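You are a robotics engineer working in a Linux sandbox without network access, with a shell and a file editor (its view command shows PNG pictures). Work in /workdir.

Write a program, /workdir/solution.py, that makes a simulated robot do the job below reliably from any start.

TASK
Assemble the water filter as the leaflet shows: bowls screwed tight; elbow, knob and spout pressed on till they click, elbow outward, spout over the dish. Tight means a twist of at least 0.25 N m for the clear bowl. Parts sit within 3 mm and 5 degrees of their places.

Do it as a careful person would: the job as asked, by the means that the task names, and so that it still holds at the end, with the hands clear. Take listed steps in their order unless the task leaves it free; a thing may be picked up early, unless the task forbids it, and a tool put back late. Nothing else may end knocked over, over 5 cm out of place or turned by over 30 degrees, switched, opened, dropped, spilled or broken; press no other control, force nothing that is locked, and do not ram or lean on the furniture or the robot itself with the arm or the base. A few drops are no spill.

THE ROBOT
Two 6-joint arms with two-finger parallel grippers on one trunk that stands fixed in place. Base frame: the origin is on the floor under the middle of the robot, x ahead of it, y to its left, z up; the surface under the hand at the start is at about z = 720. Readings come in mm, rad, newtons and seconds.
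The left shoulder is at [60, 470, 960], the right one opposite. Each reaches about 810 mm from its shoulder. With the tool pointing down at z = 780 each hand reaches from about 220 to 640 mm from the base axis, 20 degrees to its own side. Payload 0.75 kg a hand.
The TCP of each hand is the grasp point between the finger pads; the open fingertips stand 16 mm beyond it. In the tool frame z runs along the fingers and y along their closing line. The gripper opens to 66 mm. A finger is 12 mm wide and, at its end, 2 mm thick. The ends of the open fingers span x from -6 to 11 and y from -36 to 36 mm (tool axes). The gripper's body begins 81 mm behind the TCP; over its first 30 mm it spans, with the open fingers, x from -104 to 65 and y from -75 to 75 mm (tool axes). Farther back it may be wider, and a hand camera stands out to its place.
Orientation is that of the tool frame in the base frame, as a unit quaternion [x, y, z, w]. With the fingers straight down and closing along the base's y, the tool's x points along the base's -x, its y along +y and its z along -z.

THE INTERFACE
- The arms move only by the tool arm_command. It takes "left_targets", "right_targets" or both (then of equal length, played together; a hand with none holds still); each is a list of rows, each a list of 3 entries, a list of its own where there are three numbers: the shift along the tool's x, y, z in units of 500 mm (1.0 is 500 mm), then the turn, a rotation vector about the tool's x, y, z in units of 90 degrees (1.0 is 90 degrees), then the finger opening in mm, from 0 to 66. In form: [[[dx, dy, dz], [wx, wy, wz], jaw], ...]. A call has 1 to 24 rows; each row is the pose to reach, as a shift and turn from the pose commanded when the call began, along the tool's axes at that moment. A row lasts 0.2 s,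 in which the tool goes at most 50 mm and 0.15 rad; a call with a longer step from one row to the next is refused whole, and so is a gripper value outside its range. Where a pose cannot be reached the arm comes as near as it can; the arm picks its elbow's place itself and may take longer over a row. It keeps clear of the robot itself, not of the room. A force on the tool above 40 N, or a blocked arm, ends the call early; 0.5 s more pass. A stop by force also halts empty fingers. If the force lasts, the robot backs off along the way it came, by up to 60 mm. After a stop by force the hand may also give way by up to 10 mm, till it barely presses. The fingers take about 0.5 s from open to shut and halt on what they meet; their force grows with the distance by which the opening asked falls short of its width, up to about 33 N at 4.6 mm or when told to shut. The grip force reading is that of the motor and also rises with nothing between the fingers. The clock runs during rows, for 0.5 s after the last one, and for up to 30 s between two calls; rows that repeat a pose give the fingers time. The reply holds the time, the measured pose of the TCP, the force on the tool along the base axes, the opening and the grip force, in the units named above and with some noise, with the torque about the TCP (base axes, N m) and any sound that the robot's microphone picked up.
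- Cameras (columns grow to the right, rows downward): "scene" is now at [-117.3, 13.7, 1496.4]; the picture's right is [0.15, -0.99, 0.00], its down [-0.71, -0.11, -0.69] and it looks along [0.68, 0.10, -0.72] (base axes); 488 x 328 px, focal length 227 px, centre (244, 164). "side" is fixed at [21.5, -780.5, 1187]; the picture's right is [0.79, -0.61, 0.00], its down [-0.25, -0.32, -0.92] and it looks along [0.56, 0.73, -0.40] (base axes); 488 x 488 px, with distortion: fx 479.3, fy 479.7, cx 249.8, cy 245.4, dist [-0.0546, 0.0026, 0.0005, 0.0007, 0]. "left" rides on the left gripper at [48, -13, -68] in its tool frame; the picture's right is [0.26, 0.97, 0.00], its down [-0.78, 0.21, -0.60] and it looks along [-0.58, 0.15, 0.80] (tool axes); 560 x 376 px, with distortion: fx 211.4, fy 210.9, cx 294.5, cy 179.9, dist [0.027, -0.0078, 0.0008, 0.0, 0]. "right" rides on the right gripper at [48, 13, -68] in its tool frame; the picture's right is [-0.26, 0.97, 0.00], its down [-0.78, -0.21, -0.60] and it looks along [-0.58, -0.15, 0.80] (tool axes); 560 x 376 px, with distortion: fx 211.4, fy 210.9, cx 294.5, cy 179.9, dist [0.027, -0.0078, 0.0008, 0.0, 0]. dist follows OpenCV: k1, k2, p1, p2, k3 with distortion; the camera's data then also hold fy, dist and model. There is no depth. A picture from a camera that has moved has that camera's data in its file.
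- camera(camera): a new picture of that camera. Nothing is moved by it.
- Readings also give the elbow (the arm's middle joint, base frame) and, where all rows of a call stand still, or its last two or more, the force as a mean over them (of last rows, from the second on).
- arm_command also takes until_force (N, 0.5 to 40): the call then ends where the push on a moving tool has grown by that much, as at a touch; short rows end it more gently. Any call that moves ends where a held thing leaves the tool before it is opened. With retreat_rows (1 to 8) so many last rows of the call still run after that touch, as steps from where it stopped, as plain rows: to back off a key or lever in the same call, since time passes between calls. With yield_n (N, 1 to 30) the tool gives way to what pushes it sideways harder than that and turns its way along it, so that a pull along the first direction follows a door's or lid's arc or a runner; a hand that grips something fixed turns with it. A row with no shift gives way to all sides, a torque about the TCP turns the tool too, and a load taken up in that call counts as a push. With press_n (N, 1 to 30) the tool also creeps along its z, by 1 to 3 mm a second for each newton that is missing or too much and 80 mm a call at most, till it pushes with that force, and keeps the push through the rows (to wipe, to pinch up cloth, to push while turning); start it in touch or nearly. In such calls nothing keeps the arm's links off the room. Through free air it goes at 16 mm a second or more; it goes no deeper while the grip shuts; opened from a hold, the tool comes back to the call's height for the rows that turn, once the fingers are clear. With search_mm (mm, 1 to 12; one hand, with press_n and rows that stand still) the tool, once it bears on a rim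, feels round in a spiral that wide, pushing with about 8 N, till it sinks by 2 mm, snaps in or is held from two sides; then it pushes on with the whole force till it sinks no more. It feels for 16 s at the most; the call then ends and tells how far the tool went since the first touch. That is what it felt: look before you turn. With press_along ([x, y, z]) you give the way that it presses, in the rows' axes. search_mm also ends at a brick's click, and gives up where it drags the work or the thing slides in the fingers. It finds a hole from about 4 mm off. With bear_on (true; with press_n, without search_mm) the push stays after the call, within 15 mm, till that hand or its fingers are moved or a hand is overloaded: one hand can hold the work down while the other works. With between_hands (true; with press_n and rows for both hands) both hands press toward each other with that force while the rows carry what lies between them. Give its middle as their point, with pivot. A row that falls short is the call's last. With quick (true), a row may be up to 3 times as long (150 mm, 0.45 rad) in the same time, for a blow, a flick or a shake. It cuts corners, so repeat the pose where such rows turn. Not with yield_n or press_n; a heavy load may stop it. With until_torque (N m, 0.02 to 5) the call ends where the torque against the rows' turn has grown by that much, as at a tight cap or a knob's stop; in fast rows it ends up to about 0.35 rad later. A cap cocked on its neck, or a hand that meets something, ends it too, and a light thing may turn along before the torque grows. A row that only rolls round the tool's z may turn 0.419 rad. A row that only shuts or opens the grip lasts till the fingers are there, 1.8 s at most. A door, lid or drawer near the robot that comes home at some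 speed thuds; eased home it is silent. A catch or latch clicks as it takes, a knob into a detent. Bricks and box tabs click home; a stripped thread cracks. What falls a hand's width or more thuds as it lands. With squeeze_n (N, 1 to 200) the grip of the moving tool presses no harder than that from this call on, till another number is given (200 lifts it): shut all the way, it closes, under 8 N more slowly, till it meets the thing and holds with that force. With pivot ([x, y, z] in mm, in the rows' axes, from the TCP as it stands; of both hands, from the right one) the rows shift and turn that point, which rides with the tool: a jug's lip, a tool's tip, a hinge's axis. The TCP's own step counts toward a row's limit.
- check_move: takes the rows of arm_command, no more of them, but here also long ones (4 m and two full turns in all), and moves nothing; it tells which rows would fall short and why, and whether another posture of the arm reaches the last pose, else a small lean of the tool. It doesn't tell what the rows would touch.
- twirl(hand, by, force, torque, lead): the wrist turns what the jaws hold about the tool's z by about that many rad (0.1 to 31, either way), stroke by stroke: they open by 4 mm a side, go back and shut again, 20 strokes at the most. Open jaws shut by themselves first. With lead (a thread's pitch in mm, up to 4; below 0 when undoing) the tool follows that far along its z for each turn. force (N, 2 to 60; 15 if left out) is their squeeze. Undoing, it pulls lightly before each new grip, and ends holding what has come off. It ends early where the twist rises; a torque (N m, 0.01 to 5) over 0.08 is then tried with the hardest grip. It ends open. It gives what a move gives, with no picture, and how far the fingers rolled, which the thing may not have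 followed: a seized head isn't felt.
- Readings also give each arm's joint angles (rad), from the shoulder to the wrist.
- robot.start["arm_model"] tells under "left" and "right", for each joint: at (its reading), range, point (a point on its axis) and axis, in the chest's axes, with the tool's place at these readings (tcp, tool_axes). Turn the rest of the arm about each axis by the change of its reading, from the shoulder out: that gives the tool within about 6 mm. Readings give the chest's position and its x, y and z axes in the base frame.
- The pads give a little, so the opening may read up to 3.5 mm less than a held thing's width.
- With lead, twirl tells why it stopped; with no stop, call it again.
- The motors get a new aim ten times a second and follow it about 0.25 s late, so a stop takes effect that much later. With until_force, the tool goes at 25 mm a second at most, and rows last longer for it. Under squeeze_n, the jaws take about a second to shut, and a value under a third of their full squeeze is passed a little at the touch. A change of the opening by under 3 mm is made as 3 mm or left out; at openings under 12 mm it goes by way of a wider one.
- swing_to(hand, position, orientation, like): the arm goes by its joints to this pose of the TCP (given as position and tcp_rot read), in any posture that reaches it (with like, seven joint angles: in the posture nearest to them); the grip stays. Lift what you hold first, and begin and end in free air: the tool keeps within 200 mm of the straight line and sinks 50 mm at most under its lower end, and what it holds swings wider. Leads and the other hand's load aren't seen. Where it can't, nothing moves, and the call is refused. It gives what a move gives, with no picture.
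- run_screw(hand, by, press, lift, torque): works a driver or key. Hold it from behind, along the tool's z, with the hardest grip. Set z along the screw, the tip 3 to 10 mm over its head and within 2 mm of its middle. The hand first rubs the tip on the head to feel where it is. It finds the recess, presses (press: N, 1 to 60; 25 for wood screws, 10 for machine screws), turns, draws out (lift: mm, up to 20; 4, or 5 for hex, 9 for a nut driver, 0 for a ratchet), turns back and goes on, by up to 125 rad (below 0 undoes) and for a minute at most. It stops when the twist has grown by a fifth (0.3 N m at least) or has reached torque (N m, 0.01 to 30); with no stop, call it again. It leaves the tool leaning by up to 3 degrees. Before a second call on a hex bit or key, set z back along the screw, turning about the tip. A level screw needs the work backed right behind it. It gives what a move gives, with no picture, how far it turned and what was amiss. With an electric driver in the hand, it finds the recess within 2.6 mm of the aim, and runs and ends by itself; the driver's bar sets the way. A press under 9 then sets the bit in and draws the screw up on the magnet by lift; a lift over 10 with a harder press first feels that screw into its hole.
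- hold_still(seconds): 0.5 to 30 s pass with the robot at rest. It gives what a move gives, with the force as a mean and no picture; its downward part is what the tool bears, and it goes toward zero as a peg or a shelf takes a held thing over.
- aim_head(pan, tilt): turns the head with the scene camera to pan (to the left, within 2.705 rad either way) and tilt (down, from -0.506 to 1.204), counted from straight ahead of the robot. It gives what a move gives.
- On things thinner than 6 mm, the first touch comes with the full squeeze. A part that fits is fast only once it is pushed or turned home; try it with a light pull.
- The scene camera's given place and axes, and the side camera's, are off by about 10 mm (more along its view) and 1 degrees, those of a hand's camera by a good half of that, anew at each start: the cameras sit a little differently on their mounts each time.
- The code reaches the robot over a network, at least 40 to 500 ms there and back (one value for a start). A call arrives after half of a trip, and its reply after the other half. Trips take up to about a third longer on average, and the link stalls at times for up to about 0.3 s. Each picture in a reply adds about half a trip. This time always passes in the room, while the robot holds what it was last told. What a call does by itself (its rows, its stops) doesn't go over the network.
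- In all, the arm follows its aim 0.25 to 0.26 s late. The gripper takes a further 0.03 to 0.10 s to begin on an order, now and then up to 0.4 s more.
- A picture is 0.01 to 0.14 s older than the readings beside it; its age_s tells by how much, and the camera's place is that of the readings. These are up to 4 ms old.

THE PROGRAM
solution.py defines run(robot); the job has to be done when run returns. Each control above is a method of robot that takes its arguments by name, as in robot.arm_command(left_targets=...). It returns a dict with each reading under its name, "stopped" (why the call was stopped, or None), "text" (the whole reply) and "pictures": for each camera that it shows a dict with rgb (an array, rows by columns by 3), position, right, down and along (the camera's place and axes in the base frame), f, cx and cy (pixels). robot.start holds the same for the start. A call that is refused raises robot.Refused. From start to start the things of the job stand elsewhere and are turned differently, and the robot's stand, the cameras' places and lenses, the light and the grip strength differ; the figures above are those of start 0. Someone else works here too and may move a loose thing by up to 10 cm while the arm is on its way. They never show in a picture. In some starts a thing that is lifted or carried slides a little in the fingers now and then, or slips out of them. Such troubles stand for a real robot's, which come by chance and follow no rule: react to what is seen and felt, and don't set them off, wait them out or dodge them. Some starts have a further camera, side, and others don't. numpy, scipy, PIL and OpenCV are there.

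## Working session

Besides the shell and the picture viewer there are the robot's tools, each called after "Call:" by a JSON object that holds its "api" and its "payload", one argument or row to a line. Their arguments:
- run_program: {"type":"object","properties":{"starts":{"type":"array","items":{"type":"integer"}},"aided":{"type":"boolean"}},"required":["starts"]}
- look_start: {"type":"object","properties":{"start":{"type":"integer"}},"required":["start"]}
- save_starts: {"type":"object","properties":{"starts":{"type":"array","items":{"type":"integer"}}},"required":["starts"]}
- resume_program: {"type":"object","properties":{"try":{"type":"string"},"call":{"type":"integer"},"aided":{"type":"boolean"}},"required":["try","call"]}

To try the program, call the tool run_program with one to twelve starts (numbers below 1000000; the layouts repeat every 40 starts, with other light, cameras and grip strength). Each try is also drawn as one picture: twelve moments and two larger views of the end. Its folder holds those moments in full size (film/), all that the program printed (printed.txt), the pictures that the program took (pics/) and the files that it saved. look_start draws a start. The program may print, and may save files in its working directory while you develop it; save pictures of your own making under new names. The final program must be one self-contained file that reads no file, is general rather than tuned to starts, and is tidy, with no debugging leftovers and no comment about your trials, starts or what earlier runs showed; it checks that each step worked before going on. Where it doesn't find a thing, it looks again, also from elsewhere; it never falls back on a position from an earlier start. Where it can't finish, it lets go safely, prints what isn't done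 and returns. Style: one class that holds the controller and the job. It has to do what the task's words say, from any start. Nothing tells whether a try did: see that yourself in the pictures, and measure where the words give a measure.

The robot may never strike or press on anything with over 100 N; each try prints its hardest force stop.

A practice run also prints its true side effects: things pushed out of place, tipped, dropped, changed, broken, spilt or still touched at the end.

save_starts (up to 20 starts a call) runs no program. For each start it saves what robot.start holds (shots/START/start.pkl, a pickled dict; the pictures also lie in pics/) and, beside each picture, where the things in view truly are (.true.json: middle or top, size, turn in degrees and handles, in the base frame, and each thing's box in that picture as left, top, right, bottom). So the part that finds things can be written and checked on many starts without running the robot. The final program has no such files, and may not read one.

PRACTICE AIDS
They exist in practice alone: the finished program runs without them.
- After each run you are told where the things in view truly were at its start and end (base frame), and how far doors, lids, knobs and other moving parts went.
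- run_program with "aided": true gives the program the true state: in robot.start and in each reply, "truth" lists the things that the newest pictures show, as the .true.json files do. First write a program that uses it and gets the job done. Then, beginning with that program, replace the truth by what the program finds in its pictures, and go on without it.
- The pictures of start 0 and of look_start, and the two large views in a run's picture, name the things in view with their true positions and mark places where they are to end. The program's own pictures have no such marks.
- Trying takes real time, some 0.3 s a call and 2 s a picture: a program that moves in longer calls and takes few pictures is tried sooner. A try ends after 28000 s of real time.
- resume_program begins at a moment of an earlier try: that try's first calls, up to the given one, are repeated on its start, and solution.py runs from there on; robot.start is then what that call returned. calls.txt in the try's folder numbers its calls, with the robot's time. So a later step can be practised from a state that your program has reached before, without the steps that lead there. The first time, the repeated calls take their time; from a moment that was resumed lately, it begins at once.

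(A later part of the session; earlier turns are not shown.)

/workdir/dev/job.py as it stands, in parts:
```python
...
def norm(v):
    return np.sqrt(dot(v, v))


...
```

Call:
{"api": "run_program", "payload": {
  "starts": [240,243,245,248,251,253,256,259,264,275],
  "aided": true
}}

```text
start 240: the program ran to its end; ended at 558 s after 314 calls; force stops 0; side effects: none; picture: runs/063_start240/film.png
truly, at the start (base frame, mm): red seal ring middle [413.0, 131.0, 734.0], turned -87.0 degrees; sediment candle middle [644.0, 362.0, 767.0], turned -2.0 degrees; red seal ring middle [415.0, 55.0, 734.0], turned -94.0 degrees; carbon candle middle [491.0, 352.0, 767.0], turned 129.0 degrees; red seal ring middle [414.0, -56.0, 734.0], turned -86.0 degrees; ceramic candle middle [382.0, 397.0, 767.0], turned -106.0 degrees; drip dish middle [544.0, -294.0, 732.0], turned -94.0 degrees; drip grid middle [418.0, -246.0, 727.0], turned -118.0 degrees; clear bowl middle [391.0, 258.0, 748.0], turned -57.0 degrees; clear bowl middle [658.0, 456.0, 748.0], turned 155.0 degrees; clear bowl middle [637.0, 153.0, 748.0], turned 56.0 degrees; blue inlet elbow middle [455.0, -432.0, 729.0], turned -60.0 degrees; green knob middle [557.0, -381.0, 730.0], turned 80.0 degrees; chrome spout middle [689.0, -293.0, 730.0], turned -14.0 degrees; filter base middle [525.0, 2.0, 746.0], turned -90.0 degrees
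truly, at the end (base frame, mm): red seal ring middle [413.0, 131.0, 734.0], turned -87.0 degrees; sediment candle middle [644.0, 362.0, 767.0], turned -2.0 degrees; red seal ring middle [415.0, 55.0, 734.0], turned -94.0 degrees; carbon candle middle [491.0, 352.0, 767.0], turned 129.0 degrees; red seal ring middle [414.0, -56.0, 734.0], turned -86.0 degrees; ceramic candle middle [382.0, 397.0, 767.0], turned -106.0 degrees; drip dish middle [549.0, -246.0, 738.0], turned -97.0 degrees; drip grid middle [484.0, -222.0, 733.0], turned -35.0 degrees; clear bowl middle [391.0, 258.0, 748.0], turned -57.0 degrees; clear bowl middle [658.0, 456.0, 748.0], turned 155.0 degrees; clear bowl middle [637.0, 153.0, 748.0], turned 56.0 degrees; blue inlet elbow middle [455.0, -432.0, 729.0], turned -60.0 degrees; green knob middle [685.0, -5.0, 731.0], turned -72.0 degrees; chrome spout middle [689.0, -293.0, 730.0], turned -14.0 degrees; filter base middle [525.0, 2.0, 746.0], turned -90.0 degrees; leaflet middle [819.0, 45.0, 853.0], turned -90.0 degrees
knob h122 z730 t0 | h140 z731 t180
dish h112 z732 t0 | h96 z732 t0 | h107 z738 t13
grid h127 z727 t0 | h135 z733 t16
calls 314 real 333s cpu 26s sim 557.2 mem 289

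start 243: the program ran to its end; ended at 402 s after 275 calls; force stops 0; side effects: none; picture: runs/063_start243/film.png
truly, at the start (base frame, mm): red seal ring middle [311.0, 67.0, 734.0], turned -86.0 degrees; sediment candle middle [510.0, 224.0, 767.0], turned 76.0 degrees; red seal ring middle [314.0, -22.0, 734.0], turned -86.0 degrees; carbon candle middle [658.0, 298.0, 767.0], turned -70.0 degrees; red seal ring middle [314.0, -97.0, 734.0], turned -90.0 degrees; ceramic candle middle [436.0, 317.0, 767.0], turned 164.0 degrees; drip dish middle [448.0, -345.0, 732.0], turned 10.0 degrees; drip grid middle [268.0, -188.0, 727.0], turned 20.0 degrees; clear bowl middle [337.0, 311.0, 748.0], turned -155.0 degrees; clear bowl middle [320.0, 190.0, 748.0], turned 145.0 degrees; clear bowl middle [332.0, 416.0, 748.0], turned -162.0 degrees; blue inlet elbow middle [332.0, -290.0, 729.0], turned 2.0 degrees; green knob middle [512.0, -23.0, 730.0], turned 93.0 degrees; chrome spout middle [515.0, -412.0, 738.0], turned 163.0 degrees; filter base middle [425.0, -48.0, 746.0], turned -90.0 degrees; leaflet middle [657.0, 16.0, 853.0], turned -87.0 degrees
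truly, at the end (base frame, mm): red seal ring middle [311.0, 67.0, 734.0], turned -86.0 degrees; sediment candle middle [510.0, 224.0, 767.0], turned 76.0 degrees; red seal ring middle [314.0, -22.0, 734.0], turned -86.0 degrees; carbon candle middle [658.0, 298.0, 767.0], turned -70.0 degrees; red seal ring middle [314.0, -97.0, 734.0], turned -90.0 degrees; ceramic candle middle [436.0, 317.0, 767.0], turned 164.0 degrees; drip dish middle [541.0, -204.0, 732.0], turned 69.0 degrees; drip grid middle [380.0, -157.0, 758.0], turned 35.0 degrees; clear bowl middle [337.0, 311.0, 748.0], turned -155.0 degrees; clear bowl middle [320.0, 190.0, 748.0], turned 145.0 degrees; clear bowl middle [332.0, 416.0, 748.0], turned -162.0 degrees; blue inlet elbow middle [332.0, -290.0, 729.0], turned 2.0 degrees; green knob middle [513.0, 39.0, 733.0], turned 14.0 degrees; chrome spout middle [515.0, -412.0, 738.0], turned 163.0 degrees; filter base middle [425.0, -48.0, 746.0], turned -90.0 degrees
knob h161 z733 t88
dish h93 z732 t0 | h116 z732 t0 | h105 z732 t0 | h125 z732 t0
grid h145 z758 t24
calls 275 real 270s cpu 24s sim 402.3 mem 294

start 245: the program ran to its end; ended at 748 s after 452 calls; force stops 0; side effects: none; picture: runs/063_start245/film.png
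truly, at the start (base frame, mm): red seal ring middle [361.0, 30.0, 734.0], turned -86.0 degrees; sediment candle middle [438.0, 205.0, 767.0], turned -100.0 degrees; red seal ring middle [363.0, -73.0, 734.0], turned -89.0 degrees; carbon candle middle [362.0, 139.0, 767.0], turned -151.0 degrees; red seal ring middle [364.0, -147.0, 734.0], turned -90.0 degrees; ceramic candle middle [595.0, 49.0, 767.0], turned 18.0 degrees; drip dish middle [477.0, -377.0, 732.0], turned 78.0 degrees; drip grid middle [741.0, -325.0, 727.0], turned 128.0 degrees; clear bowl middle [584.0, 360.0, 748.0], turned 68.0 degrees; clear bowl middle [425.0, 424.0, 748.0], turned 160.0 degrees; clear bowl middle [560.0, 186.0, 748.0], turned -10.0 degrees; blue inlet elbow middle [576.0, -111.0, 729.0], turned 129.0 degrees; green knob middle [334.0, -237.0, 730.0], turned 47.0 degrees; chrome spout middle [412.0, -494.0, 730.0], turned -78.0 degrees; filter base middle [475.0, -98.0, 746.0], turned -90.0 degrees
truly, at the end (base frame, mm): red seal ring middle [361.0, 30.0, 734.0], turned -86.0 degrees; sediment candle middle [438.0, 205.0, 767.0], turned -100.0 degrees; red seal ring middle [363.0, -73.0, 734.0], turned -89.0 degrees; carbon candle middle [362.0, 139.0, 767.0], turned -151.0 degrees; red seal ring middle [364.0, -147.0, 734.0], turned -90.0 degrees; ceramic candle middle [595.0, 49.0, 767.0], turned 18.0 degrees; drip dish middle [573.0, -245.0, 732.0], turned 120.0 degrees; drip grid middle [704.0, -344.0, 727.0], turned 144.0 degrees; clear bowl middle [584.0, 360.0, 748.0], turned 68.0 degrees; clear bowl middle [425.0, 424.0, 748.0], turned 160.0 degrees; clear bowl middle [560.0, 186.0, 748.0], turned -10.0 degrees; blue inlet elbow middle [576.0, -111.0,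 729.0], turned 129.0 degrees; green knob middle [653.0, -55.0, 730.0], turned 63.0 degrees; chrome spout middle [412.0, -494.0, 730.0], turned -78.0 degrees; leaflet middle [775.0, -49.0, 853.0], turned -95.0 degrees; filter base middle [475.0, -98.0, 746.0], turned -90.0 degrees
knob h116 z730 t0 | h96 z758 t0 | h128 z730 t0 | noplan
dish h69 z732 t0 | h73 z732 t0 | h101 z732 t0 | h115 z732 t0
grid h107 z727 t0 | h147 z727 t0 | h213 z727 t0 | h130 z727 t0
calls 452 real 422s cpu 33s sim 747.6 mem 294

start 248: the program ran to its end; ended at 421 s after 274 calls; force stops 0; side effects: none; picture: runs/063_start248/film.png
truly, at the start (base frame, mm): red seal ring middle [414.0, 86.0, 734.0], turned -89.0 degrees; sediment candle middle [678.0, 347.0, 767.0], turned 137.0 degrees; red seal ring middle [415.0, -20.0, 734.0], turned -95.0 degrees; carbon candle middle [389.0, 338.0, 767.0], turned -148.0 degrees; red seal ring middle [414.0, -97.0, 734.0], turned -90.0 degrees; ceramic candle middle [632.0, 240.0, 767.0], turned -27.0 degrees; drip dish middle [415.0, -253.0, 732.0], turned 170.0 degrees; drip grid middle [409.0, -424.0, 727.0], turned -177.0 degrees; clear bowl middle [586.0, 363.0, 748.0], turned 85.0 degrees; clear bowl middle [457.0, 434.0, 748.0], turned 30.0 degrees; clear bowl middle [453.0, 241.0, 748.0], turned -154.0 degrees; blue inlet elbow middle [518.0, -360.0, 729.0], turned -72.0 degrees; green knob middle [560.0, -429.0, 730.0], turned -121.0 degrees; chrome spout middle [654.0, -413.0, 735.0], turned 166.0 degrees; filter base middle [525.0, -48.0, 746.0], turned -90.0 degrees; leaflet middle [739.0, -41.0, 853.0], turned -90.0 degrees
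truly, at the end (base frame, mm): red seal ring middle [414.0, 86.0, 734.0], turned -89.0 degrees; sediment candle middle [678.0, 347.0, 767.0], turned 137.0 degrees; red seal ring middle [415.0, -20.0, 734.0], turned -95.0 degrees; carbon candle middle [389.0, 338.0, 767.0], turned -148.0 degrees; red seal ring middle [414.0, -97.0, 734.0], turned -90.0 degrees; ceramic candle middle [632.0, 240.0, 767.0], turned -27.0 degrees; drip dish middle [598.0, -254.0, 732.0], turned -153.0 degrees; drip grid middle [525.0, -232.0, 738.0], turned 28.0 degrees; clear bowl middle [586.0, 363.0, 748.0], turned 85.0 degrees; clear bowl middle [457.0, 434.0, 748.0], turned 30.0 degrees; clear bowl middle [453.0, 241.0, 748.0], turned -154.0 degrees; blue inlet elbow middle [507.0, -401.0, 729.0], turned -62.0 degrees; green knob middle [469.0, -342.0, 731.0], turned 115.0 degrees; chrome spout middle [654.0, -413.0, 735.0], turned 166.0 degrees; leaflet middle [739.0, -41.0, 853.0], turned -90.0 degrees; filter base middle [525.0, -49.0, 746.0], turned -90.0 degrees
knob h140 z731 t180
dish h104 z738 t13
grid h165 z727 t0 | h94 z727 t0 | h126 z768 t0 | h97 z738 t180
calls 274 real 275s cpu 26s sim 420.7 mem 293

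start 251: the program ran to its end; ended at 378 s after 276 calls; force stops 0; side effects: none; picture: runs/063_start251/film.png
truly, at the start (base frame, mm): red seal ring middle [361.0, 35.0, 734.0], turned -90.0 degrees; sediment candle middle [407.0, 380.0, 767.0], turned -99.0 degrees; red seal ring middle [364.0, -59.0, 734.0], turned -92.0 degrees; carbon candle middle [391.0, 293.0, 767.0], turned 98.0 degrees; red seal ring middle [364.0, -147.0, 734.0], turned -90.0 degrees; ceramic candle middle [309.0, 144.0, 767.0], turned 161.0 degrees; drip dish middle [380.0, -330.0, 732.0], turned 176.0 degrees; drip grid middle [463.0, -385.0, 727.0], turned -159.0 degrees; clear bowl middle [457.0, 195.0, 748.0], turned 149.0 degrees; clear bowl middle [569.0, 376.0, 748.0], turned -9.0 degrees; clear bowl middle [621.0, 122.0, 748.0], turned 79.0 degrees; blue inlet elbow middle [630.0, -159.0, 729.0], turned -172.0 degrees; green knob middle [597.0, -283.0, 730.0], turned -65.0 degrees; chrome spout middle [572.0, -485.0, 733.0], turned -171.0 degrees; filter base middle [475.0, -98.0, 746.0], turned -90.0 degrees
truly, at the end (base frame, mm): red seal ring middle [361.0, 35.0, 734.0], turned -90.0 degrees; sediment candle middle [407.0, 380.0, 767.0], turned -99.0 degrees; red seal ring middle [364.0, -59.0, 734.0], turned -92.0 degrees; carbon candle middle [391.0, 293.0, 767.0], turned 98.0 degrees; red seal ring middle [364.0, -147.0, 734.0], turned -90.0 degrees; ceramic candle middle [309.0, 144.0, 767.0], turned 161.0 degrees; drip dish middle [556.0, -172.0, 748.0], turned 129.0 degrees; drip grid middle [599.0, -227.0, 727.0], turned 151.0 degrees; clear bowl middle [457.0, 195.0, 748.0], turned 149.0 degrees; clear bowl middle [569.0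, 376.0, 748.0], turned -9.0 degrees; clear bowl middle [621.0, 122.0, 748.0], turned 79.0 degrees; blue inlet elbow middle [631.0, -159.0, 729.0], turned -172.0 degrees; green knob middle [542.0, -131.0, 733.0], turned -48.0 degrees; chrome spout middle [572.0, -485.0, 733.0], turned -171.0 degrees; filter base middle [475.0, -98.0, 746.0], turned -90.0 degrees; leaflet middle [780.0, -71.0, 853.0], turned -93.0 degrees
knob h152 z733 t88
dish h110 z748 t90
grid h107 z727 t0 | h83 z727 t0 | h114 z727 t180
calls 276 real 258s cpu 24s sim 378.0 mem 312

start 253: the program ran to its end; ended at 556 s after 312 calls; force stops 0; side effects: none; picture: runs/063_start253/film.png
truly, at the start (base frame, mm): red seal ring middle [311.0, 122.0, 734.0], turned -87.0 degrees; sediment candle middle [506.0, 316.0, 767.0], turned 17.0 degrees; red seal ring middle [314.0, 40.0, 734.0], turned -90.0 degrees; carbon candle middle [332.0, 357.0, 767.0], turned -40.0 degrees; red seal ring middle [316.0, -36.0, 734.0], turned -92.0 degrees; ceramic candle middle [586.0, 304.0, 767.0], turned 84.0 degrees; drip dish middle [339.0, -411.0, 732.0], turned 97.0 degrees; drip grid middle [298.0, -246.0, 727.0], turned 164.0 degrees; clear bowl middle [317.0, 218.0, 748.0], turned -122.0 degrees; clear bowl middle [436.0, 454.0, 748.0], turned -47.0 degrees; clear bowl middle [533.0, 46.0, 748.0], turned -106.0 degrees; blue inlet elbow middle [480.0, -327.0, 729.0], turned -135.0 degrees; green knob middle [278.0, -167.0, 730.0], turned 160.0 degrees; chrome spout middle [653.0, -401.0, 730.0], turned -31.0 degrees; filter base middle [425.0, 2.0, 746.0], turned -90.0 degrees; leaflet middle [693.0, 10.0, 853.0], turned -89.0 degrees
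truly, at the end (base frame, mm): red seal ring middle [311.0, 122.0, 734.0], turned -87.0 degrees; sediment candle middle [506.0, 316.0, 767.0], turned 17.0 degrees; red seal ring middle [314.0, 40.0, 734.0], turned -90.0 degrees; carbon candle middle [332.0, 357.0, 767.0], turned -40.0 degrees; red seal ring middle [316.0, -36.0, 734.0], turned -92.0 degrees; ceramic candle middle [586.0, 304.0, 767.0], turned 84.0 degrees; drip dish middle [554.0, -175.0, 732.0], turned 127.0 degrees; drip grid middle [286.0, -181.0, 727.0], turned 36.0 degrees; clear bowl middle [317.0, 218.0, 748.0], turned -122.0 degrees; clear bowl middle [436.0, 454.0, 748.0], turned -47.0 degrees; clear bowl middle [533.0, 46.0, 748.0], turned -106.0 degrees; blue inlet elbow middle [480.0, -327.0, 729.0], turned -135.0 degrees; green knob middle [359.0, -61.0, 733.0], turned -117.0 degrees; chrome spout middle [653.0, -401.0, 730.0], turned -31.0 degrees; filter base middle [425.0, 1.0, 746.0], turned -90.0 degrees
knob h-1(the knob is not where it was) z730 t0 | h130 z733 t89
dish h122 z732 t0 | h128 z732 t0 | h127 z736 t9 | h134 z732 t0
grid h130 z727 t180
calls 312 real 327s cpu 26s sim 555.3 mem 291

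start 256: the program ran to its end; ended at 637 s after 323 calls; force stops 0; side effects: none; picture: runs/063_start256/film.png
truly, at the start (base frame, mm): red seal ring middle [313.0, 165.0, 734.0], turned -86.0 degrees; sediment candle middle [371.0, 345.0, 767.0], turned 82.0 degrees; red seal ring middle [314.0, 90.0, 734.0], turned -90.0 degrees; carbon candle middle [338.0, 423.0, 767.0], turned -39.0 degrees; red seal ring middle [316.0, 2.0, 734.0], turned -92.0 degrees; ceramic candle middle [628.0, 373.0, 767.0], turned 56.0 degrees; drip dish middle [443.0, -340.0, 732.0], turned 6.0 degrees; drip grid middle [358.0, -239.0, 727.0], turned -93.0 degrees; clear bowl middle [519.0, 350.0, 748.0], turned 146.0 degrees; clear bowl middle [317.0, 266.0, 748.0], turned 125.0 degrees; clear bowl middle [461.0, 547.0, 748.0], turned -130.0 degrees; blue inlet elbow middle [269.0, -311.0, 729.0], turned 53.0 degrees; green knob middle [333.0, -164.0, 730.0], turned -155.0 degrees; chrome spout middle [587.0, -295.0, 733.0], turned -112.0 degrees; filter base middle [425.0, 52.0, 746.0], turned -90.0 degrees; leaflet middle [709.0, 77.0, 853.0], turned -85.0 degrees
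truly, at the end (base frame, mm): red seal ring middle [313.0, 165.0, 734.0], turned -86.0 degrees; sediment candle middle [371.0, 345.0, 767.0], turned 82.0 degrees; red seal ring middle [314.0, 90.0, 734.0], turned -90.0 degrees; carbon candle middle [338.0, 423.0, 767.0], turned -39.0 degrees; red seal ring middle [316.0, 2.0, 734.0], turned -92.0 degrees; ceramic candle middle [628.0, 373.0, 767.0], turned 56.0 degrees; drip dish middle [458.0, -203.0, 732.0], turned 12.0 degrees; drip grid middle [424.0, -136.0, 739.0], turned -115.0 degrees; clear bowl middle [519.0, 350.0, 748.0], turned 146.0 degrees; clear bowl middle [317.0, 266.0, 748.0], turned 125.0 degrees; clear bowl middle [461.0, 547.0, 748.0], turned -130.0 degrees; blue inlet elbow middle [269.0, -311.0, 729.0], turned 53.0 degrees; green knob middle [306.0, -80.0, 731.0], turned 146.0 degrees; chrome spout middle [587.0, -295.0, 733.0], turned -112.0 degrees; filter base middle [425.0, 52.0, 746.0], turned -90.0 degrees; leaflet middle [709.0, 77.0, 853.0], turned -85.0 degrees
knob h185 z731 t180
dish h112 z732 t0 | h136 z732 t0 | h114 z732 t0 | h99 z732 t0
grid h113 z739 t1 | h-1(the grid is not where it was) z739 t1 | noplan
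calls 323 real 364s cpu 32s sim 636.3 mem 295

start 259: the program ran to its end; ended at 5 s after 3 calls; force stops 0; side effects: none; picture: runs/063_start259/film.png
truly, at the start (base frame, mm): red seal ring middle [267.0, 170.0, 734.0], turned -90.0 degrees; sediment candle middle [551.0, 462.0, 767.0], turned -118.0 degrees; red seal ring middle [264.0, 86.0, 734.0], turned -93.0 degrees; carbon candle middle [400.0, 476.0, 767.0], turned 145.0 degrees; red seal ring middle [264.0, 3.0, 734.0], turned -90.0 degrees; ceramic candle middle [316.0, 445.0, 767.0], turned 94.0 degrees; drip dish middle [282.0, -368.0, 732.0], turned 24.0 degrees; drip grid middle [572.0, -275.0, 727.0], turned 63.0 degrees; clear bowl middle [382.0, 365.0, 769.0], turned -63.0 degrees; clear bowl middle [260.0, 271.0, 748.0], turned -175.0 degrees; clear bowl middle [209.0, 418.0, 748.0], turned 88.0 degrees; blue inlet elbow middle [241.0, -284.0, 729.0], turned 155.0 degrees; green knob middle [391.0, -237.0, 730.0], turned -162.0 degrees; chrome spout middle [468.0, -376.0, 730.0], turned -114.0 degrees; filter base middle [375.0, 52.0, 746.0], turned -90.0 degrees; leaflet middle [585.0, 175.0, 853.0], turned -77.0 degrees
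truly, at the end (base frame, mm): red seal ring middle [267.0, 170.0, 734.0], turned -90.0 degrees; sediment candle middle [551.0, 462.0, 767.0], turned -118.0 degrees; red seal ring middle [264.0, 86.0, 734.0], turned -93.0 degrees; carbon candle middle [400.0, 476.0, 767.0], turned 145.0 degrees; red seal ring middle [264.0, 3.0, 734.0], turned -90.0 degrees; ceramic candle middle [316.0, 445.0, 767.0], turned 94.0 degrees; drip dish middle [282.0, -368.0, 732.0], turned 24.0 degrees; drip grid middle [572.0, -275.0, 727.0], turned 63.0 degrees; clear bowl middle [382.0, 365.0, 769.0], turned -63.0 degrees; clear bowl middle [260.0, 271.0, 748.0], turned -175.0 degrees; clear bowl middle [209.0, 418.0, 748.0], turned 88.0 degrees; blue inlet elbow middle [241.0, -284.0, 729.0], turned 155.0 degrees; green knob middle [391.0, -237.0, 730.0], turned -162.0 degrees; chrome spout middle [468.0, -376.0, 730.0], turned -114.0 degrees
EXC TypeError("unsupported operand type(s) for /: 'list' and 'NoneType'") make_view:294 < look:986 < look:46 < calibrate:1093 < prepare:2072 < persist:2027

start 264: the program ran to its end; ended at 639 s after 436 calls; force stops 0; side effects: none; picture: runs/063_start264/film.png
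truly, at the start (base frame, mm): red seal ring middle [364.0, 127.0, 734.0], turned -90.0 degrees; sediment candle middle [459.0, 289.0, 767.0], turned -124.0 degrees; red seal ring middle [364.0, 45.0, 734.0], turned -95.0 degrees; carbon candle middle [393.0, 369.0, 767.0], turned -84.0 degrees; red seal ring middle [364.0, -47.0, 734.0], turned -90.0 degrees; ceramic candle middle [353.0, 247.0, 767.0], turned -122.0 degrees; drip dish middle [386.0, -282.0, 732.0], turned 163.0 degrees; drip grid middle [683.0, -346.0, 727.0], turned -6.0 degrees; clear bowl middle [607.0, 266.0, 748.0], turned 71.0 degrees; clear bowl middle [487.0, 376.0, 748.0], turned -87.0 degrees; clear bowl middle [628.0, 397.0, 748.0], turned -71.0 degrees; blue inlet elbow middle [346.0, -142.0, 729.0], turned -64.0 degrees; green knob middle [427.0, -369.0, 730.0], turned -150.0 degrees; chrome spout middle [565.0, -386.0, 734.0], turned -75.0 degrees; filter base middle [475.0, 2.0, 746.0], turned -90.0 degrees; leaflet middle [715.0, -41.0, 853.0], turned -89.0 degrees
truly, at the end (base frame, mm): red seal ring middle [364.0, 127.0, 734.0], turned -90.0 degrees; sediment candle middle [459.0, 289.0, 767.0], turned -124.0 degrees; red seal ring middle [364.0, 45.0, 734.0], turned -95.0 degrees; carbon candle middle [393.0, 369.0, 767.0], turned -84.0 degrees; red seal ring middle [364.0, -47.0, 734.0], turned -90.0 degrees; ceramic candle middle [353.0, 247.0, 767.0], turned -122.0 degrees; drip dish middle [474.0, -182.0, 743.0], turned 173.0 degrees; drip grid middle [681.0, -261.0, 729.0], turned -69.0 degrees; clear bowl middle [607.0, 266.0, 748.0], turned 71.0 degrees; clear bowl middle [487.0, 376.0, 748.0], turned -87.0 degrees; clear bowl middle [628.0, 397.0, 748.0],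 turned -71.0 degrees; blue inlet elbow middle [346.0, -142.0, 729.0], turned -64.0 degrees; green knob middle [420.0, -359.0, 733.0], turned 113.0 degrees; chrome spout middle [565.0, -387.0, 734.0], turned -75.0 degrees
knob h203 z733 t88
dish h94 z732 t0 | h84 z743 t0 | h105 z743 t0 | h38 z743 t0
grid h84 z727 t0 | h114 z729 t5 | lost
calls 436 real 372s cpu 30s sim 638.5 mem 294

start 275: the program ran to its end; ended at 571 s after 341 calls; force stops 0; side effects: none; picture: runs/063_start275/film.png
truly, at the start (base frame, mm): red seal ring middle [314.0, 77.0, 734.0], turned -85.0 degrees; sediment candle middle [318.0, 313.0, 767.0], turned 65.0 degrees; red seal ring middle [314.0, -10.0, 734.0], turned -90.0 degrees; carbon candle middle [414.0, 282.0, 767.0], turned 8.0 degrees; red seal ring middle [314.0, -97.0, 734.0], turned -90.0 degrees; ceramic candle middle [551.0, 14.0, 767.0], turned 88.0 degrees; drip dish middle [690.0, -398.0, 732.0], turned 74.0 degrees; drip grid middle [272.0, -250.0, 727.0], turned -90.0 degrees; clear bowl middle [332.0, 456.0, 748.0], turned -64.0 degrees; clear bowl middle [567.0, 417.0, 748.0], turned 20.0 degrees; clear bowl middle [602.0, 241.0, 748.0], turned -92.0 degrees; blue inlet elbow middle [523.0, -195.0, 729.0], turned 147.0 degrees; green knob middle [382.0, -405.0, 730.0], turned -58.0 degrees; chrome spout middle [500.0, -439.0, 732.0], turned 27.0 degrees; filter base middle [425.0, -48.0, 746.0], turned -90.0 degrees
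truly, at the end (base frame, mm): red seal ring middle [314.0, 77.0, 734.0], turned -85.0 degrees; sediment candle middle [318.0, 313.0, 767.0], turned 65.0 degrees; red seal ring middle [314.0, -10.0, 734.0], turned -90.0 degrees; carbon candle middle [414.0, 282.0, 767.0], turned 8.0 degrees; red seal ring middle [314.0, -97.0, 734.0], turned -90.0 degrees; ceramic candle middle [551.0, 14.0, 767.0], turned 88.0 degrees; drip dish middle [579.0, -206.0, 732.0], turned 0.0 degrees; drip grid middle [425.0, -234.0, 738.0], turned -144.0 degrees; clear bowl middle [332.0, 456.0, 748.0], turned -64.0 degrees; clear bowl middle [567.0, 417.0, 748.0], turned 20.0 degrees; clear bowl middle [602.0, 241.0, 748.0], turned -92.0 degrees; blue inlet elbow middle [519.0, -161.0, 729.0], turned 68.0 degrees; green knob middle [604.0, -137.0, 733.0], turned -112.0 degrees; chrome spout middle [500.0, -439.0, 732.0], turned 27.0 degrees; filter base middle [425.0, -49.0, 746.0], turned -90.0 degrees; leaflet middle [717.0, -107.0, 853.0], turned -93.0 degrees
knob h189 z733 t88
dish h98 z732 t0 | h130 z732 t0 | h128 z732 t0 | h145 z732 t0
grid h65 z727 t0 | h131 z738 t0 | h-1(the grid is not where it was) z738 t0 | noplan
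calls 341 real 342s cpu 32s sim 570.8 mem 292
```

```bash
cd /workdir && cp tmp/final_059.py solution.py; ls runs/063_start259/pics; python3 - <<'EOF'
import cv2,glob,numpy as np
F=sorted(glob.glob('/workdir/runs/063_start259/pics/*.png'))
ims=[cv2.resize(cv2.imread(f),(488,328)) for f in F]
while len(ims)%2: ims.append(0*ims[0])
cv2.imwrite('/workdir/tmp/s.png',np.vstack([np.hstack(ims[i:i+2]) for i in range(0,len(ims),2)]))
for f in F:
    rgb=cv2.imread(f)[...,::-1]; pixels = rgb[::3, ::3].reshape(-1, 3).astype(np.float32) + 1
    red, blue = np.log(pixels[:, [0, 2]] / pixels[:, 1:2]).T
    green = (red + blue < -0.33) & (red < -0.1) & (red > -0.7) & (blue < -0.05) & (pixels[:, 1] > 45)
    print(f,green.mean(),np.median(pixels[green],0))
EOF
```

```text
000_left.json
000_left.png
000_right.json
000_right.png
000_scene.json
000_scene.png
000_side.json
000_side.png
003_scene.json
003_scene.png
/workdir/runs/063_start259/pics/000_left.png 0.24301841948900774 [ 87. 110.  91.]
/workdir/runs/063_start259/pics/000_right.png 0.33999660470248705 [ 91. 115.  94.]
/workdir/runs/063_start259/pics/000_scene.png 0.00033463469046291134 [ 75.5 123.   67.5]
/workdir/runs/063_start259/pics/000_side.png 0.32775038578794835 [ 77. 102.  84.]
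/workdir/runs/063_start259/pics/003_scene.png 0.00033463469046291134 [ 79.5 122.   67. ]
```

View /workdir/tmp/s.png

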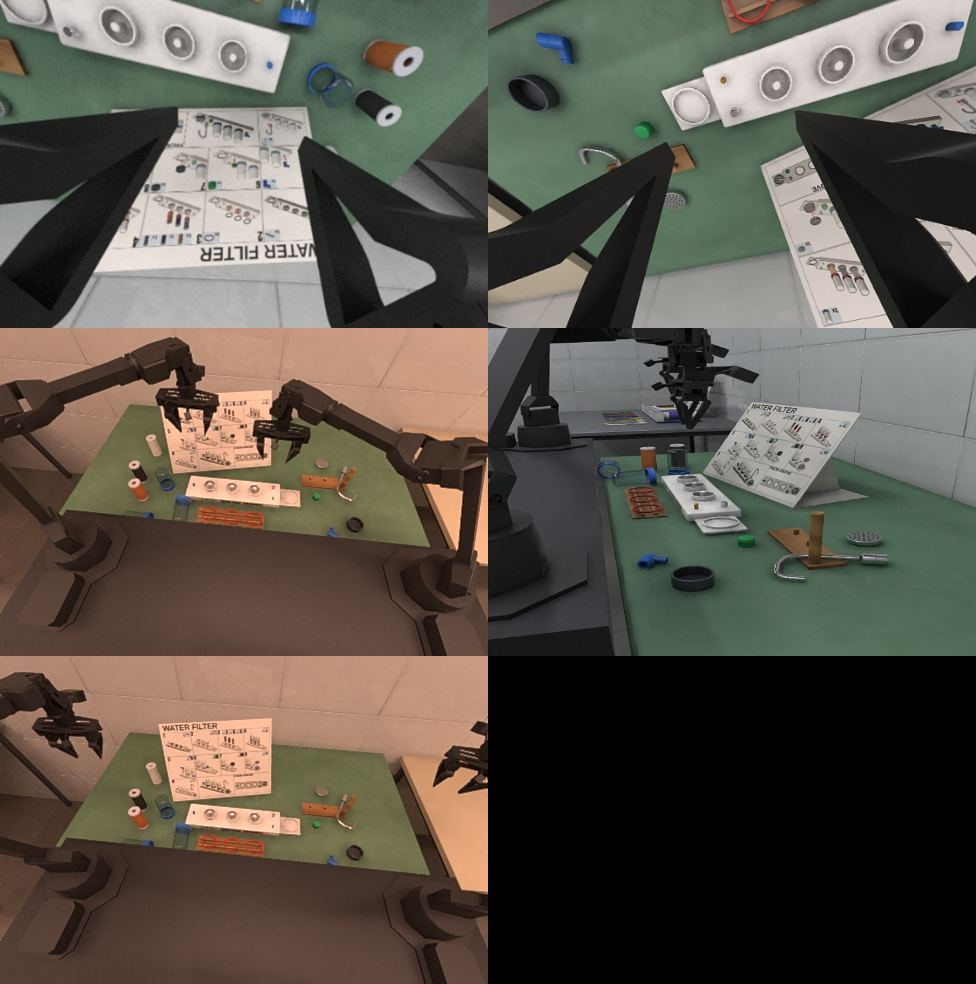

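Call:
{"api": "save_starts", "payload": {
  "starts": [2001,2002,2003,2004,2005,2006,2007,2008,2009,2010,2011,2012,2013,2014,2015,2016,2017,2018,2019,2020]
}}

```text
shots/2001: start.pkl, pics/000_scene.true.json, pics/000_right.true.json, pics/000_left.true.json, pics/000_side.true.json
shots/2002: start.pkl, pics/000_scene.true.json, pics/000_right.true.json, pics/000_left.true.json, pics/000_side.true.json
shots/2003: start.pkl, pics/000_scene.true.json, pics/000_right.true.json, pics/000_left.true.json, pics/000_side.true.json
shots/2004: start.pkl, pics/000_scene.true.json, pics/000_right.true.json, pics/000_left.true.json, pics/000_side.true.json
shots/2005: start.pkl, pics/000_scene.true.json, pics/000_right.true.json, pics/000_left.true.json, pics/000_side.true.json
shots/2006: start.pkl, pics/000_scene.true.json, pics/000_right.true.json, pics/000_left.true.json, pics/000_side.true.json
shots/2007: start.pkl, pics/000_scene.true.json, pics/000_right.true.json, pics/000_left.true.json, pics/000_side.true.json
shots/2008: start.pkl, pics/000_scene.true.json, pics/000_right.true.json, pics/000_left.true.json, pics/000_side.true.json
shots/2009: start.pkl, pics/000_scene.true.json, pics/000_right.true.json, pics/000_left.true.json, pics/000_side.true.json
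shots/2010: start.pkl, pics/000_scene.true.json, pics/000_right.true.json, pics/000_left.true.json, pics/000_side.true.json
shots/2011: start.pkl, pics/000_scene.true.json, pics/000_right.true.json, pics/000_left.true.json, pics/000_side.true.json
shots/2012: start.pkl, pics/000_scene.true.json, pics/000_right.true.json, pics/000_left.true.json, pics/000_side.true.json
shots/2013: start.pkl, pics/000_scene.true.json, pics/000_right.true.json, pics/000_left.true.json, pics/000_side.true.json
shots/2014: start.pkl, pics/000_scene.true.json, pics/000_right.true.json, pics/000_left.true.json, pics/000_side.true.json
shots/2015: start.pkl, pics/000_scene.true.json, pics/000_right.true.json, pics/000_left.true.json, pics/000_side.true.json
shots/2016: start.pkl, pics/000_scene.true.json, pics/000_right.true.json, pics/000_left.true.json, pics/000_side.true.json
shots/2017: start.pkl, pics/000_scene.true.json, pics/000_right.true.json, pics/000_left.true.json, pics/000_side.true.json
shots/2018: start.pkl, pics/000_scene.true.json, pics/000_right.true.json, pics/000_left.true.json, pics/000_side.true.json
shots/2019: start.pkl, pics/000_scene.true.json, pics/000_right.true.json, pics/000_left.true.json, pics/000_side.true.json
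shots/2020: start.pkl, pics/000_scene.true.json, pics/000_right.true.json, pics/000_left.true.json, pics/000_side.true.json
```

```bash
cd /workdir && ls shots | wc -l; ls shots/2001 shots/2001/pics; cat > tmp/wb.py <<'EOF'
import cv2,glob,numpy as np,re,sys
def old(rgb):
    pixels = rgb[::3, ::3].reshape(-1, 3).astype(np.float32) + 1
    red, blue = np.log(pixels[:, [0, 2]] / pixels[:, 1:2]).T
    green = (red + blue < -0.33) & (red < -0.1) & (red > -0.7) & (blue < -0.05) & (pixels[:, 1] > 45)
    return np.median(pixels[green], 0) if green.mean() > 0.02 else np.full(3,np.nan)
def new(rgb):
    pixels = cv2.blur(rgb, (3, 3)).reshape(-1, 3).astype(np.float32) + 1
    hues = np.log(pixels[:, ::2] / pixels[:, 1:2])
    counts = cv2.GaussianBlur(np.histogram2d(*hues.T, 100, [(-1, 1)] * 2)[0], (0, 0), 1.5)
    pairs = counts[:-12, :-10] * counts[12:, 10:]
    hue = (np.array(np.unravel_index(pairs.argmax(), pairs.shape)) + 0.5) / 50 - 1
    sel=np.linalg.norm(hues - hue,axis=1) < 0.1
    return np.median(pixels[sel], 0),sel.mean()
if __name__=='__main__':
    seen={}
    for f in glob.glob('/workdir/shots/*/pics/*.png')+glob.glob('/workdir/runs/*/pics/000_*.png'):
        cam=re.search('(scene|left|right|side)',f.split('/')[-1]).group(1)
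        if cam=='side': continue
        s=int(re.search(r'(?:shots/|start)(\d+)',f).group(1)); seen[s,cam]=f
    R=[]
    for (s,cam),f in sorted(seen.items()):
        rgb=cv2.imread(f)[...,::-1].copy(); o=old(rgb); n,share=new(rgb)
        R.append((s,cam,*np.log(n[::2]/n[1]),n[1],share,np.abs(np.log(o/n)).max()))
    print(len(R))
    for cam in ('scene','left','right'):
        A=np.array([r[2:] for r in R if r[1]==cam]); print(cam,np.nanpercentile(A,[0,5,50,95,100],axis=0).round(2).T.tolist())
    for r in R:
        if not r[-1]<0.05 or abs(r[2]+0.24)>0.14 or abs(r[3]+0.2)>0.16 or r[4]<75 or r[4]>165: print(r[:2],np.round(r[2:],2))
EOF
python3 tmp/wb.py
```

```text
60
shots/2001:
pics
start.pkl

shots/2001/pics:
000_left.json
000_left.png
000_left.true.json
000_right.json
000_right.png
000_right.true.json
000_scene.json
000_scene.png
000_scene.true.json
000_side.json
000_side.png
000_side.true.json
291
scene [[-0.37, -0.32, -0.26, -0.21, 0.01], [-0.4, -0.3, -0.24, -0.18, -0.17], [88.0, 90.0, 109.0, 138.2, 181.0], [0.07, 0.09, 0.13, 0.18, 0.19], [0.0, 0.0, 0.0, 0.01, 0.02]]
left [[-0.34, -0.31, -0.26, -0.21, -0.2], [-0.33, -0.29, -0.23, -0.18, -0.16], [84.0, 91.6, 110.0, 137.2, 174.0], [0.21, 0.22, 0.28, 0.35, 0.37], [0.0, 0.0, 0.01, 0.01, 0.02]]
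right [[-0.43, -0.32, -0.25, -0.19, -0.16], [-0.32, -0.3, -0.23, -0.18, -0.11], [74.0, 89.4, 109.0, 149.2, 165.0], [0.17, 0.22, 0.3, 0.35, 0.41], [0.0, 0.0, 0.0, 0.01, 0.01]]
(15, 'right') [ -0.43  -0.14 101.     0.28   0.  ]
(18, 'left') [-3.10e-01 -2.00e-01  1.74e+02  2.70e-01  1.00e-02]
(22, 'right') [-4.10e-01 -1.10e-01  1.08e+02  3.00e-01  1.00e-02]
(32, 'scene') [-2.40e-01 -2.50e-01  1.81e+02  1.60e-01  1.00e-02]
(259, 'scene') [ 1.0e-02 -4.0e-01  1.1e+02  1.2e-01      nan]
(2003, 'right') [-0.26 -0.24 74.    0.35  0.  ]
```

Call:
{"api": "save_starts", "payload": {
  "starts": [2021,2022,2023,2024,2025,2026,2027,2028,2029,2030,2031,2032,2033,2034,2035,2036,2037,2038,2039,2040]
}}

```text
shots/2021: start.pkl, pics/000_scene.true.json, pics/000_right.true.json, pics/000_left.true.json, pics/000_side.true.json
shots/2022: start.pkl, pics/000_scene.true.json, pics/000_right.true.json, pics/000_left.true.json, pics/000_side.true.json
shots/2023: start.pkl, pics/000_scene.true.json, pics/000_right.true.json, pics/000_left.true.json, pics/000_side.true.json
shots/2024: start.pkl, pics/000_scene.true.json, pics/000_right.true.json, pics/000_left.true.json, pics/000_side.true.json
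shots/2025: start.pkl, pics/000_scene.true.json, pics/000_right.true.json, pics/000_left.true.json, pics/000_side.true.json
shots/2026: start.pkl, pics/000_scene.true.json, pics/000_right.true.json, pics/000_left.true.json, pics/000_side.true.json
shots/2027: start.pkl, pics/000_scene.true.json, pics/000_right.true.json, pics/000_left.true.json, pics/000_side.true.json
shots/2028: start.pkl, pics/000_scene.true.json, pics/000_right.true.json, pics/000_left.true.json, pics/000_side.true.json
shots/2029: start.pkl, pics/000_scene.true.json, pics/000_right.true.json, pics/000_left.true.json, pics/000_side.true.json
shots/2030: start.pkl, pics/000_scene.true.json, pics/000_right.true.json, pics/000_left.true.json, pics/000_side.true.json
shots/2031: start.pkl, pics/000_scene.true.json, pics/000_right.true.json, pics/000_left.true.json, pics/000_side.true.json
shots/2032: start.pkl, pics/000_scene.true.json, pics/000_right.true.json, pics/000_left.true.json, pics/000_side.true.json
shots/2033: start.pkl, pics/000_scene.true.json, pics/000_right.true.json, pics/000_left.true.json, pics/000_side.true.json
shots/2034: start.pkl, pics/000_scene.true.json, pics/000_right.true.json, pics/000_left.true.json, pics/000_side.true.json
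shots/2035: start.pkl, pics/000_scene.true.json, pics/000_right.true.json, pics/000_left.true.json, pics/000_side.true.json
shots/2036: start.pkl, pics/000_scene.true.json, pics/000_right.true.json, pics/000_left.true.json, pics/000_side.true.json
shots/2037: start.pkl, pics/000_scene.true.json, pics/000_right.true.json, pics/000_left.true.json, pics/000_side.true.json
shots/2038: start.pkl, pics/000_scene.true.json, pics/000_right.true.json, pics/000_left.true.json, pics/000_side.true.json
shots/2039: start.pkl, pics/000_scene.true.json, pics/000_right.true.json, pics/000_left.true.json, pics/000_side.true.json
shots/2040: start.pkl, pics/000_scene.true.json, pics/000_right.true.json, pics/000_left.true.json, pics/000_side.true.json
```

Call:
{"api": "save_starts", "payload": {
  "starts": [2041,2042,2043,2044,2045,2046,2047,2048,2049,2050,2051,2052,2053,2054,2055,2056,2057,2058,2059,2060]
}}

```text
shots/2041: start.pkl, pics/000_scene.true.json, pics/000_right.true.json, pics/000_left.true.json, pics/000_side.true.json
shots/2042: start.pkl, pics/000_scene.true.json, pics/000_right.true.json, pics/000_left.true.json, pics/000_side.true.json
shots/2043: start.pkl, pics/000_scene.true.json, pics/000_right.true.json, pics/000_left.true.json, pics/000_side.true.json
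shots/2044: start.pkl, pics/000_scene.true.json, pics/000_right.true.json, pics/000_left.true.json, pics/000_side.true.json
shots/2045: start.pkl, pics/000_scene.true.json, pics/000_right.true.json, pics/000_left.true.json, pics/000_side.true.json
shots/2046: start.pkl, pics/000_scene.true.json, pics/000_right.true.json, pics/000_left.true.json, pics/000_side.true.json
shots/2047: start.pkl, pics/000_scene.true.json, pics/000_right.true.json, pics/000_left.true.json, pics/000_side.true.json
shots/2048: start.pkl, pics/000_scene.true.json, pics/000_right.true.json, pics/000_left.true.json, pics/000_side.true.json
shots/2049: start.pkl, pics/000_scene.true.json, pics/000_right.true.json, pics/000_left.true.json, pics/000_side.true.json
shots/2050: start.pkl, pics/000_scene.true.json, pics/000_right.true.json, pics/000_left.true.json, pics/000_side.true.json
shots/2051: start.pkl, pics/000_scene.true.json, pics/000_right.true.json, pics/000_left.true.json, pics/000_side.true.json
shots/2052: start.pkl, pics/000_scene.true.json, pics/000_right.true.json, pics/000_left.true.json, pics/000_side.true.json
shots/2053: start.pkl, pics/000_scene.true.json, pics/000_right.true.json, pics/000_left.true.json, pics/000_side.true.json
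shots/2054: start.pkl, pics/000_scene.true.json, pics/000_right.true.json, pics/000_left.true.json, pics/000_side.true.json
shots/2055: start.pkl, pics/000_scene.true.json, pics/000_right.true.json, pics/000_left.true.json, pics/000_side.true.json
shots/2056: start.pkl, pics/000_scene.true.json, pics/000_right.true.json, pics/000_left.true.json, pics/000_side.true.json
shots/2057: start.pkl, pics/000_scene.true.json, pics/000_right.true.json, pics/000_left.true.json, pics/000_side.true.json
shots/2058: start.pkl, pics/000_scene.true.json, pics/000_right.true.json, pics/000_left.true.json, pics/000_side.true.json
shots/2059: start.pkl, pics/000_scene.true.json, pics/000_right.true.json, pics/000_left.true.json, pics/000_side.true.json
shots/2060: start.pkl, pics/000_scene.true.json, pics/000_right.true.json, pics/000_left.true.json, pics/000_side.true.json
```

Call:
{"api": "save_starts", "payload": {
  "starts": [2061,2062,2063,2064,2065,2066,2067,2068,2069,2070,2071,2072,2073,2074,2075,2076,2077,2078,2079,2080]
}}

```text
shots/2061: start.pkl, pics/000_scene.true.json, pics/000_right.true.json, pics/000_left.true.json, pics/000_side.true.json
shots/2062: start.pkl, pics/000_scene.true.json, pics/000_right.true.json, pics/000_left.true.json, pics/000_side.true.json
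shots/2063: start.pkl, pics/000_scene.true.json, pics/000_right.true.json, pics/000_left.true.json, pics/000_side.true.json
shots/2064: start.pkl, pics/000_scene.true.json, pics/000_right.true.json, pics/000_left.true.json, pics/000_side.true.json
shots/2065: start.pkl, pics/000_scene.true.json, pics/000_right.true.json, pics/000_left.true.json, pics/000_side.true.json
shots/2066: start.pkl, pics/000_scene.true.json, pics/000_right.true.json, pics/000_left.true.json, pics/000_side.true.json
shots/2067: start.pkl, pics/000_scene.true.json, pics/000_right.true.json, pics/000_left.true.json, pics/000_side.true.json
shots/2068: start.pkl, pics/000_scene.true.json, pics/000_right.true.json, pics/000_left.true.json, pics/000_side.true.json
shots/2069: start.pkl, pics/000_scene.true.json, pics/000_right.true.json, pics/000_left.true.json, pics/000_side.true.json
shots/2070: start.pkl, pics/000_scene.true.json, pics/000_right.true.json, pics/000_left.true.json, pics/000_side.true.json
shots/2071: start.pkl, pics/000_scene.true.json, pics/000_right.true.json, pics/000_left.true.json, pics/000_side.true.json
shots/2072: start.pkl, pics/000_scene.true.json, pics/000_right.true.json, pics/000_left.true.json, pics/000_side.true.json
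shots/2073: start.pkl, pics/000_scene.true.json, pics/000_right.true.json, pics/000_left.true.json, pics/000_side.true.json
shots/2074: start.pkl, pics/000_scene.true.json, pics/000_right.true.json, pics/000_left.true.json, pics/000_side.true.json
shots/2075: start.pkl, pics/000_scene.true.json, pics/000_right.true.json, pics/000_left.true.json, pics/000_side.true.json
shots/2076: start.pkl, pics/000_scene.true.json, pics/000_right.true.json, pics/000_left.true.json, pics/000_side.true.json
shots/2077: start.pkl, pics/000_scene.true.json, pics/000_right.true.json, pics/000_left.true.json, pics/000_side.true.json
shots/2078: start.pkl, pics/000_scene.true.json, pics/000_right.true.json, pics/000_left.true.json, pics/000_side.true.json
shots/2079: start.pkl, pics/000_scene.true.json, pics/000_right.true.json, pics/000_left.true.json, pics/000_side.true.json
shots/2080: start.pkl, pics/000_scene.true.json, pics/000_right.true.json, pics/000_left.true.json, pics/000_side.true.json
```

Call:
{"api": "save_starts", "payload": {
  "starts": [2081,2082,2083,2084,2085,2086,2087,2088,2089,2090,2091,2092,2093,2094,2095,2096,2097,2098,2099,2100]
}}

```text
shots/2081: start.pkl, pics/000_scene.true.json, pics/000_right.true.json, pics/000_left.true.json, pics/000_side.true.json
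shots/2082: start.pkl, pics/000_scene.true.json, pics/000_right.true.json, pics/000_left.true.json, pics/000_side.true.json
shots/2083: start.pkl, pics/000_scene.true.json, pics/000_right.true.json, pics/000_left.true.json, pics/000_side.true.json
shots/2084: start.pkl, pics/000_scene.true.json, pics/000_right.true.json, pics/000_left.true.json, pics/000_side.true.json
shots/2085: start.pkl, pics/000_scene.true.json, pics/000_right.true.json, pics/000_left.true.json, pics/000_side.true.json
shots/2086: start.pkl, pics/000_scene.true.json, pics/000_right.true.json, pics/000_left.true.json, pics/000_side.true.json
shots/2087: start.pkl, pics/000_scene.true.json, pics/000_right.true.json, pics/000_left.true.json, pics/000_side.true.json
shots/2088: start.pkl, pics/000_scene.true.json, pics/000_right.true.json, pics/000_left.true.json, pics/000_side.true.json
shots/2089: start.pkl, pics/000_scene.true.json, pics/000_right.true.json, pics/000_left.true.json, pics/000_side.true.json
shots/2090: start.pkl, pics/000_scene.true.json, pics/000_right.true.json, pics/000_left.true.json, pics/000_side.true.json
shots/2091: start.pkl, pics/000_scene.true.json, pics/000_right.true.json, pics/000_left.true.json, pics/000_side.true.json
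shots/2092: start.pkl, pics/000_scene.true.json, pics/000_right.true.json, pics/000_left.true.json, pics/000_side.true.json
shots/2093: start.pkl, pics/000_scene.true.json, pics/000_right.true.json, pics/000_left.true.json, pics/000_side.true.json
shots/2094: start.pkl, pics/000_scene.true.json, pics/000_right.true.json, pics/000_left.true.json, pics/000_side.true.json
shots/2095: start.pkl, pics/000_scene.true.json, pics/000_right.true.json, pics/000_left.true.json, pics/000_side.true.json
shots/2096: start.pkl, pics/000_scene.true.json, pics/000_right.true.json, pics/000_left.true.json, pics/000_side.true.json
shots/2097: start.pkl, pics/000_scene.true.json, pics/000_right.true.json, pics/000_left.true.json, pics/000_side.true.json
shots/2098: start.pkl, pics/000_scene.true.json, pics/000_right.true.json, pics/000_left.true.json, pics/000_side.true.json
shots/2099: start.pkl, pics/000_scene.true.json, pics/000_right.true.json, pics/000_left.true.json, pics/000_side.true.json
shots/2100: start.pkl, pics/000_scene.true.json, pics/000_right.true.json, pics/000_left.true.json, pics/000_side.true.json
```

```bash
cd /workdir && cat > tmp/wb2.py <<'EOF'
from wb import *
seen={}
for f in glob.glob('/workdir/shots/*/pics/*.png')+glob.glob('/workdir/runs/*/pics/000_*.png'):
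    cam=re.search('(scene|left|right|side)',f.split('/')[-1]).group(1)
    if cam=='side': continue
    s=int(re.search(r'(?:shots/|start)(\d+)',f).group(1)); seen[s,cam]=f
R={}
for (s,cam),f in sorted(seen.items()):
    rgb=cv2.imread(f)[...,::-1].copy(); n,share=new(rgb); g=rgb.mean(-1).astype(np.float32)
    hp=g-cv2.GaussianBlur(g,(0,0),1.0); noise=np.median(np.abs(hp))*1.48/n[1]*100
    g1=cv2.GaussianBlur(g,(0,0),.6); g2=cv2.GaussianBlur(g,(0,0),2)
    mag=lambda a:np.hypot(*np.gradient(a)); m1,m2=mag(g1),mag(g2); sel=m2>np.percentile(m2,99)
    R[s,cam]=(*np.log(n[::2]/n[1]),n[1],noise,np.mean(m1[sel]/m2[sel]),(rgb.max(-1)>252).mean(),np.percentile(g,8)/n[1])
names='red blue bright noise sharp clipped black'.split()
for cams in (('scene',),('left','right')):
    K=[k for k in R if k[1] in cams]; A=np.array([R[k] for k in K])
    for i,nm in enumerate(names):
        o=np.argsort(A[:,i]); f=lambda j:f'{K[j][0]}{K[j][1][0]}:{A[j,i]:.2f}'
        print(cams[0],nm,' '.join(map(f,o[:4])),'| med %.2f |'%np.median(A[:,i]),' '.join(map(f,o[-4:])))
# first looks of the runs
bad=0;cnt=0
for d in glob.glob('/workdir/runs/0[56]*/pics'):
    for cam in ('left','right','scene'):
        F=sorted((f for f in glob.glob(d+f'/*_{cam}.png') if '/000_' not in f),key=lambda f:int(f.split('/')[-1].split('_')[0]))
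        if F:
            rgb=cv2.imread(F[0])[...,::-1].copy(); e=np.abs(np.log(old(rgb)/new(rgb)[0])).max(); cnt+=1
            if not e<0.04: print(F[0],e)
print(cnt)
EOF
cd tmp && python3 wb2.py
```

```text
scene red 2078s:-0.37 2068s:-0.37 38s:-0.37 2062s:-0.35 | med -0.26 | 294s:-0.17 2029s:-0.17 15s:-0.15 259s:0.01
scene blue 259s:-0.40 295s:-0.36 15s:-0.33 2015s:-0.31 | med -0.24 | 2040s:-0.17 2078s:-0.16 2093s:-0.16 2071s:-0.14
scene bright 2092s:85.00 2056s:86.00 28s:88.00 21s:88.00 | med 109.00 | 2100s:147.00 243s:148.00 2039s:150.00 32s:181.00
scene noise 293s:0.53 243s:0.55 2027s:0.63 2067s:0.63 | med 1.15 | 28s:2.34 2041s:2.43 294s:2.50 2092s:2.61
scene sharp 2057s:1.76 294s:1.82 10s:1.84 2006s:1.84 | med 1.99 | 2010s:2.26 2019s:2.29 2038s:2.29 35s:2.32
scene clipped 5s:0.00 7s:0.00 4s:0.00 10s:0.00 | med 0.00 | 2100s:0.03 243s:0.03 2039s:0.03 32s:0.06
scene black 2011s:0.26 2060s:0.26 11s:0.27 2091s:0.27 | med 0.30 | 2085s:0.36 16s:0.36 2025s:0.37 2057s:0.37
left red 15r:-0.43 22r:-0.41 2095r:-0.38 2061l:-0.35 | med -0.26 | 2056r:-0.18 2079l:-0.17 307r:-0.16 2085l:-0.13
left blue 2017l:-0.33 307r:-0.32 2009l:-0.32 2017r:-0.32 | med -0.23 | 2053r:-0.12 2095r:-0.12 2040l:-0.12 22r:-0.11
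left bright 2003r:74.00 13r:81.00 27r:84.00 2013l:84.00 | med 110.00 | 16r:158.00 315r:161.00 9r:165.00 18l:174.00
left noise 18l:0.38 2073l:0.44 313l:0.49 2018l:0.52 | med 1.05 | 33r:2.19 2092r:2.20 19l:2.21 2019r:2.38
left sharp 2012r:1.50 36l:1.52 307l:1.54 2083l:1.54 | med 1.76 | 2027r:2.03 2037l:2.04 28l:2.04 307r:2.07
left clipped 2096l:0.00 2084r:0.00 2086r:0.00 2087l:0.00 | med 0.00 | 8r:0.10 16r:0.12 302r:0.12 315r:0.18
left black 2006r:0.16 291r:0.16 2061r:0.17 2050r:0.17 | med 0.22 | 2077l:0.27 16l:0.27 2057l:0.27 302r:0.27
/workdir/runs/063_start259/pics/003_scene.png nan
122
```

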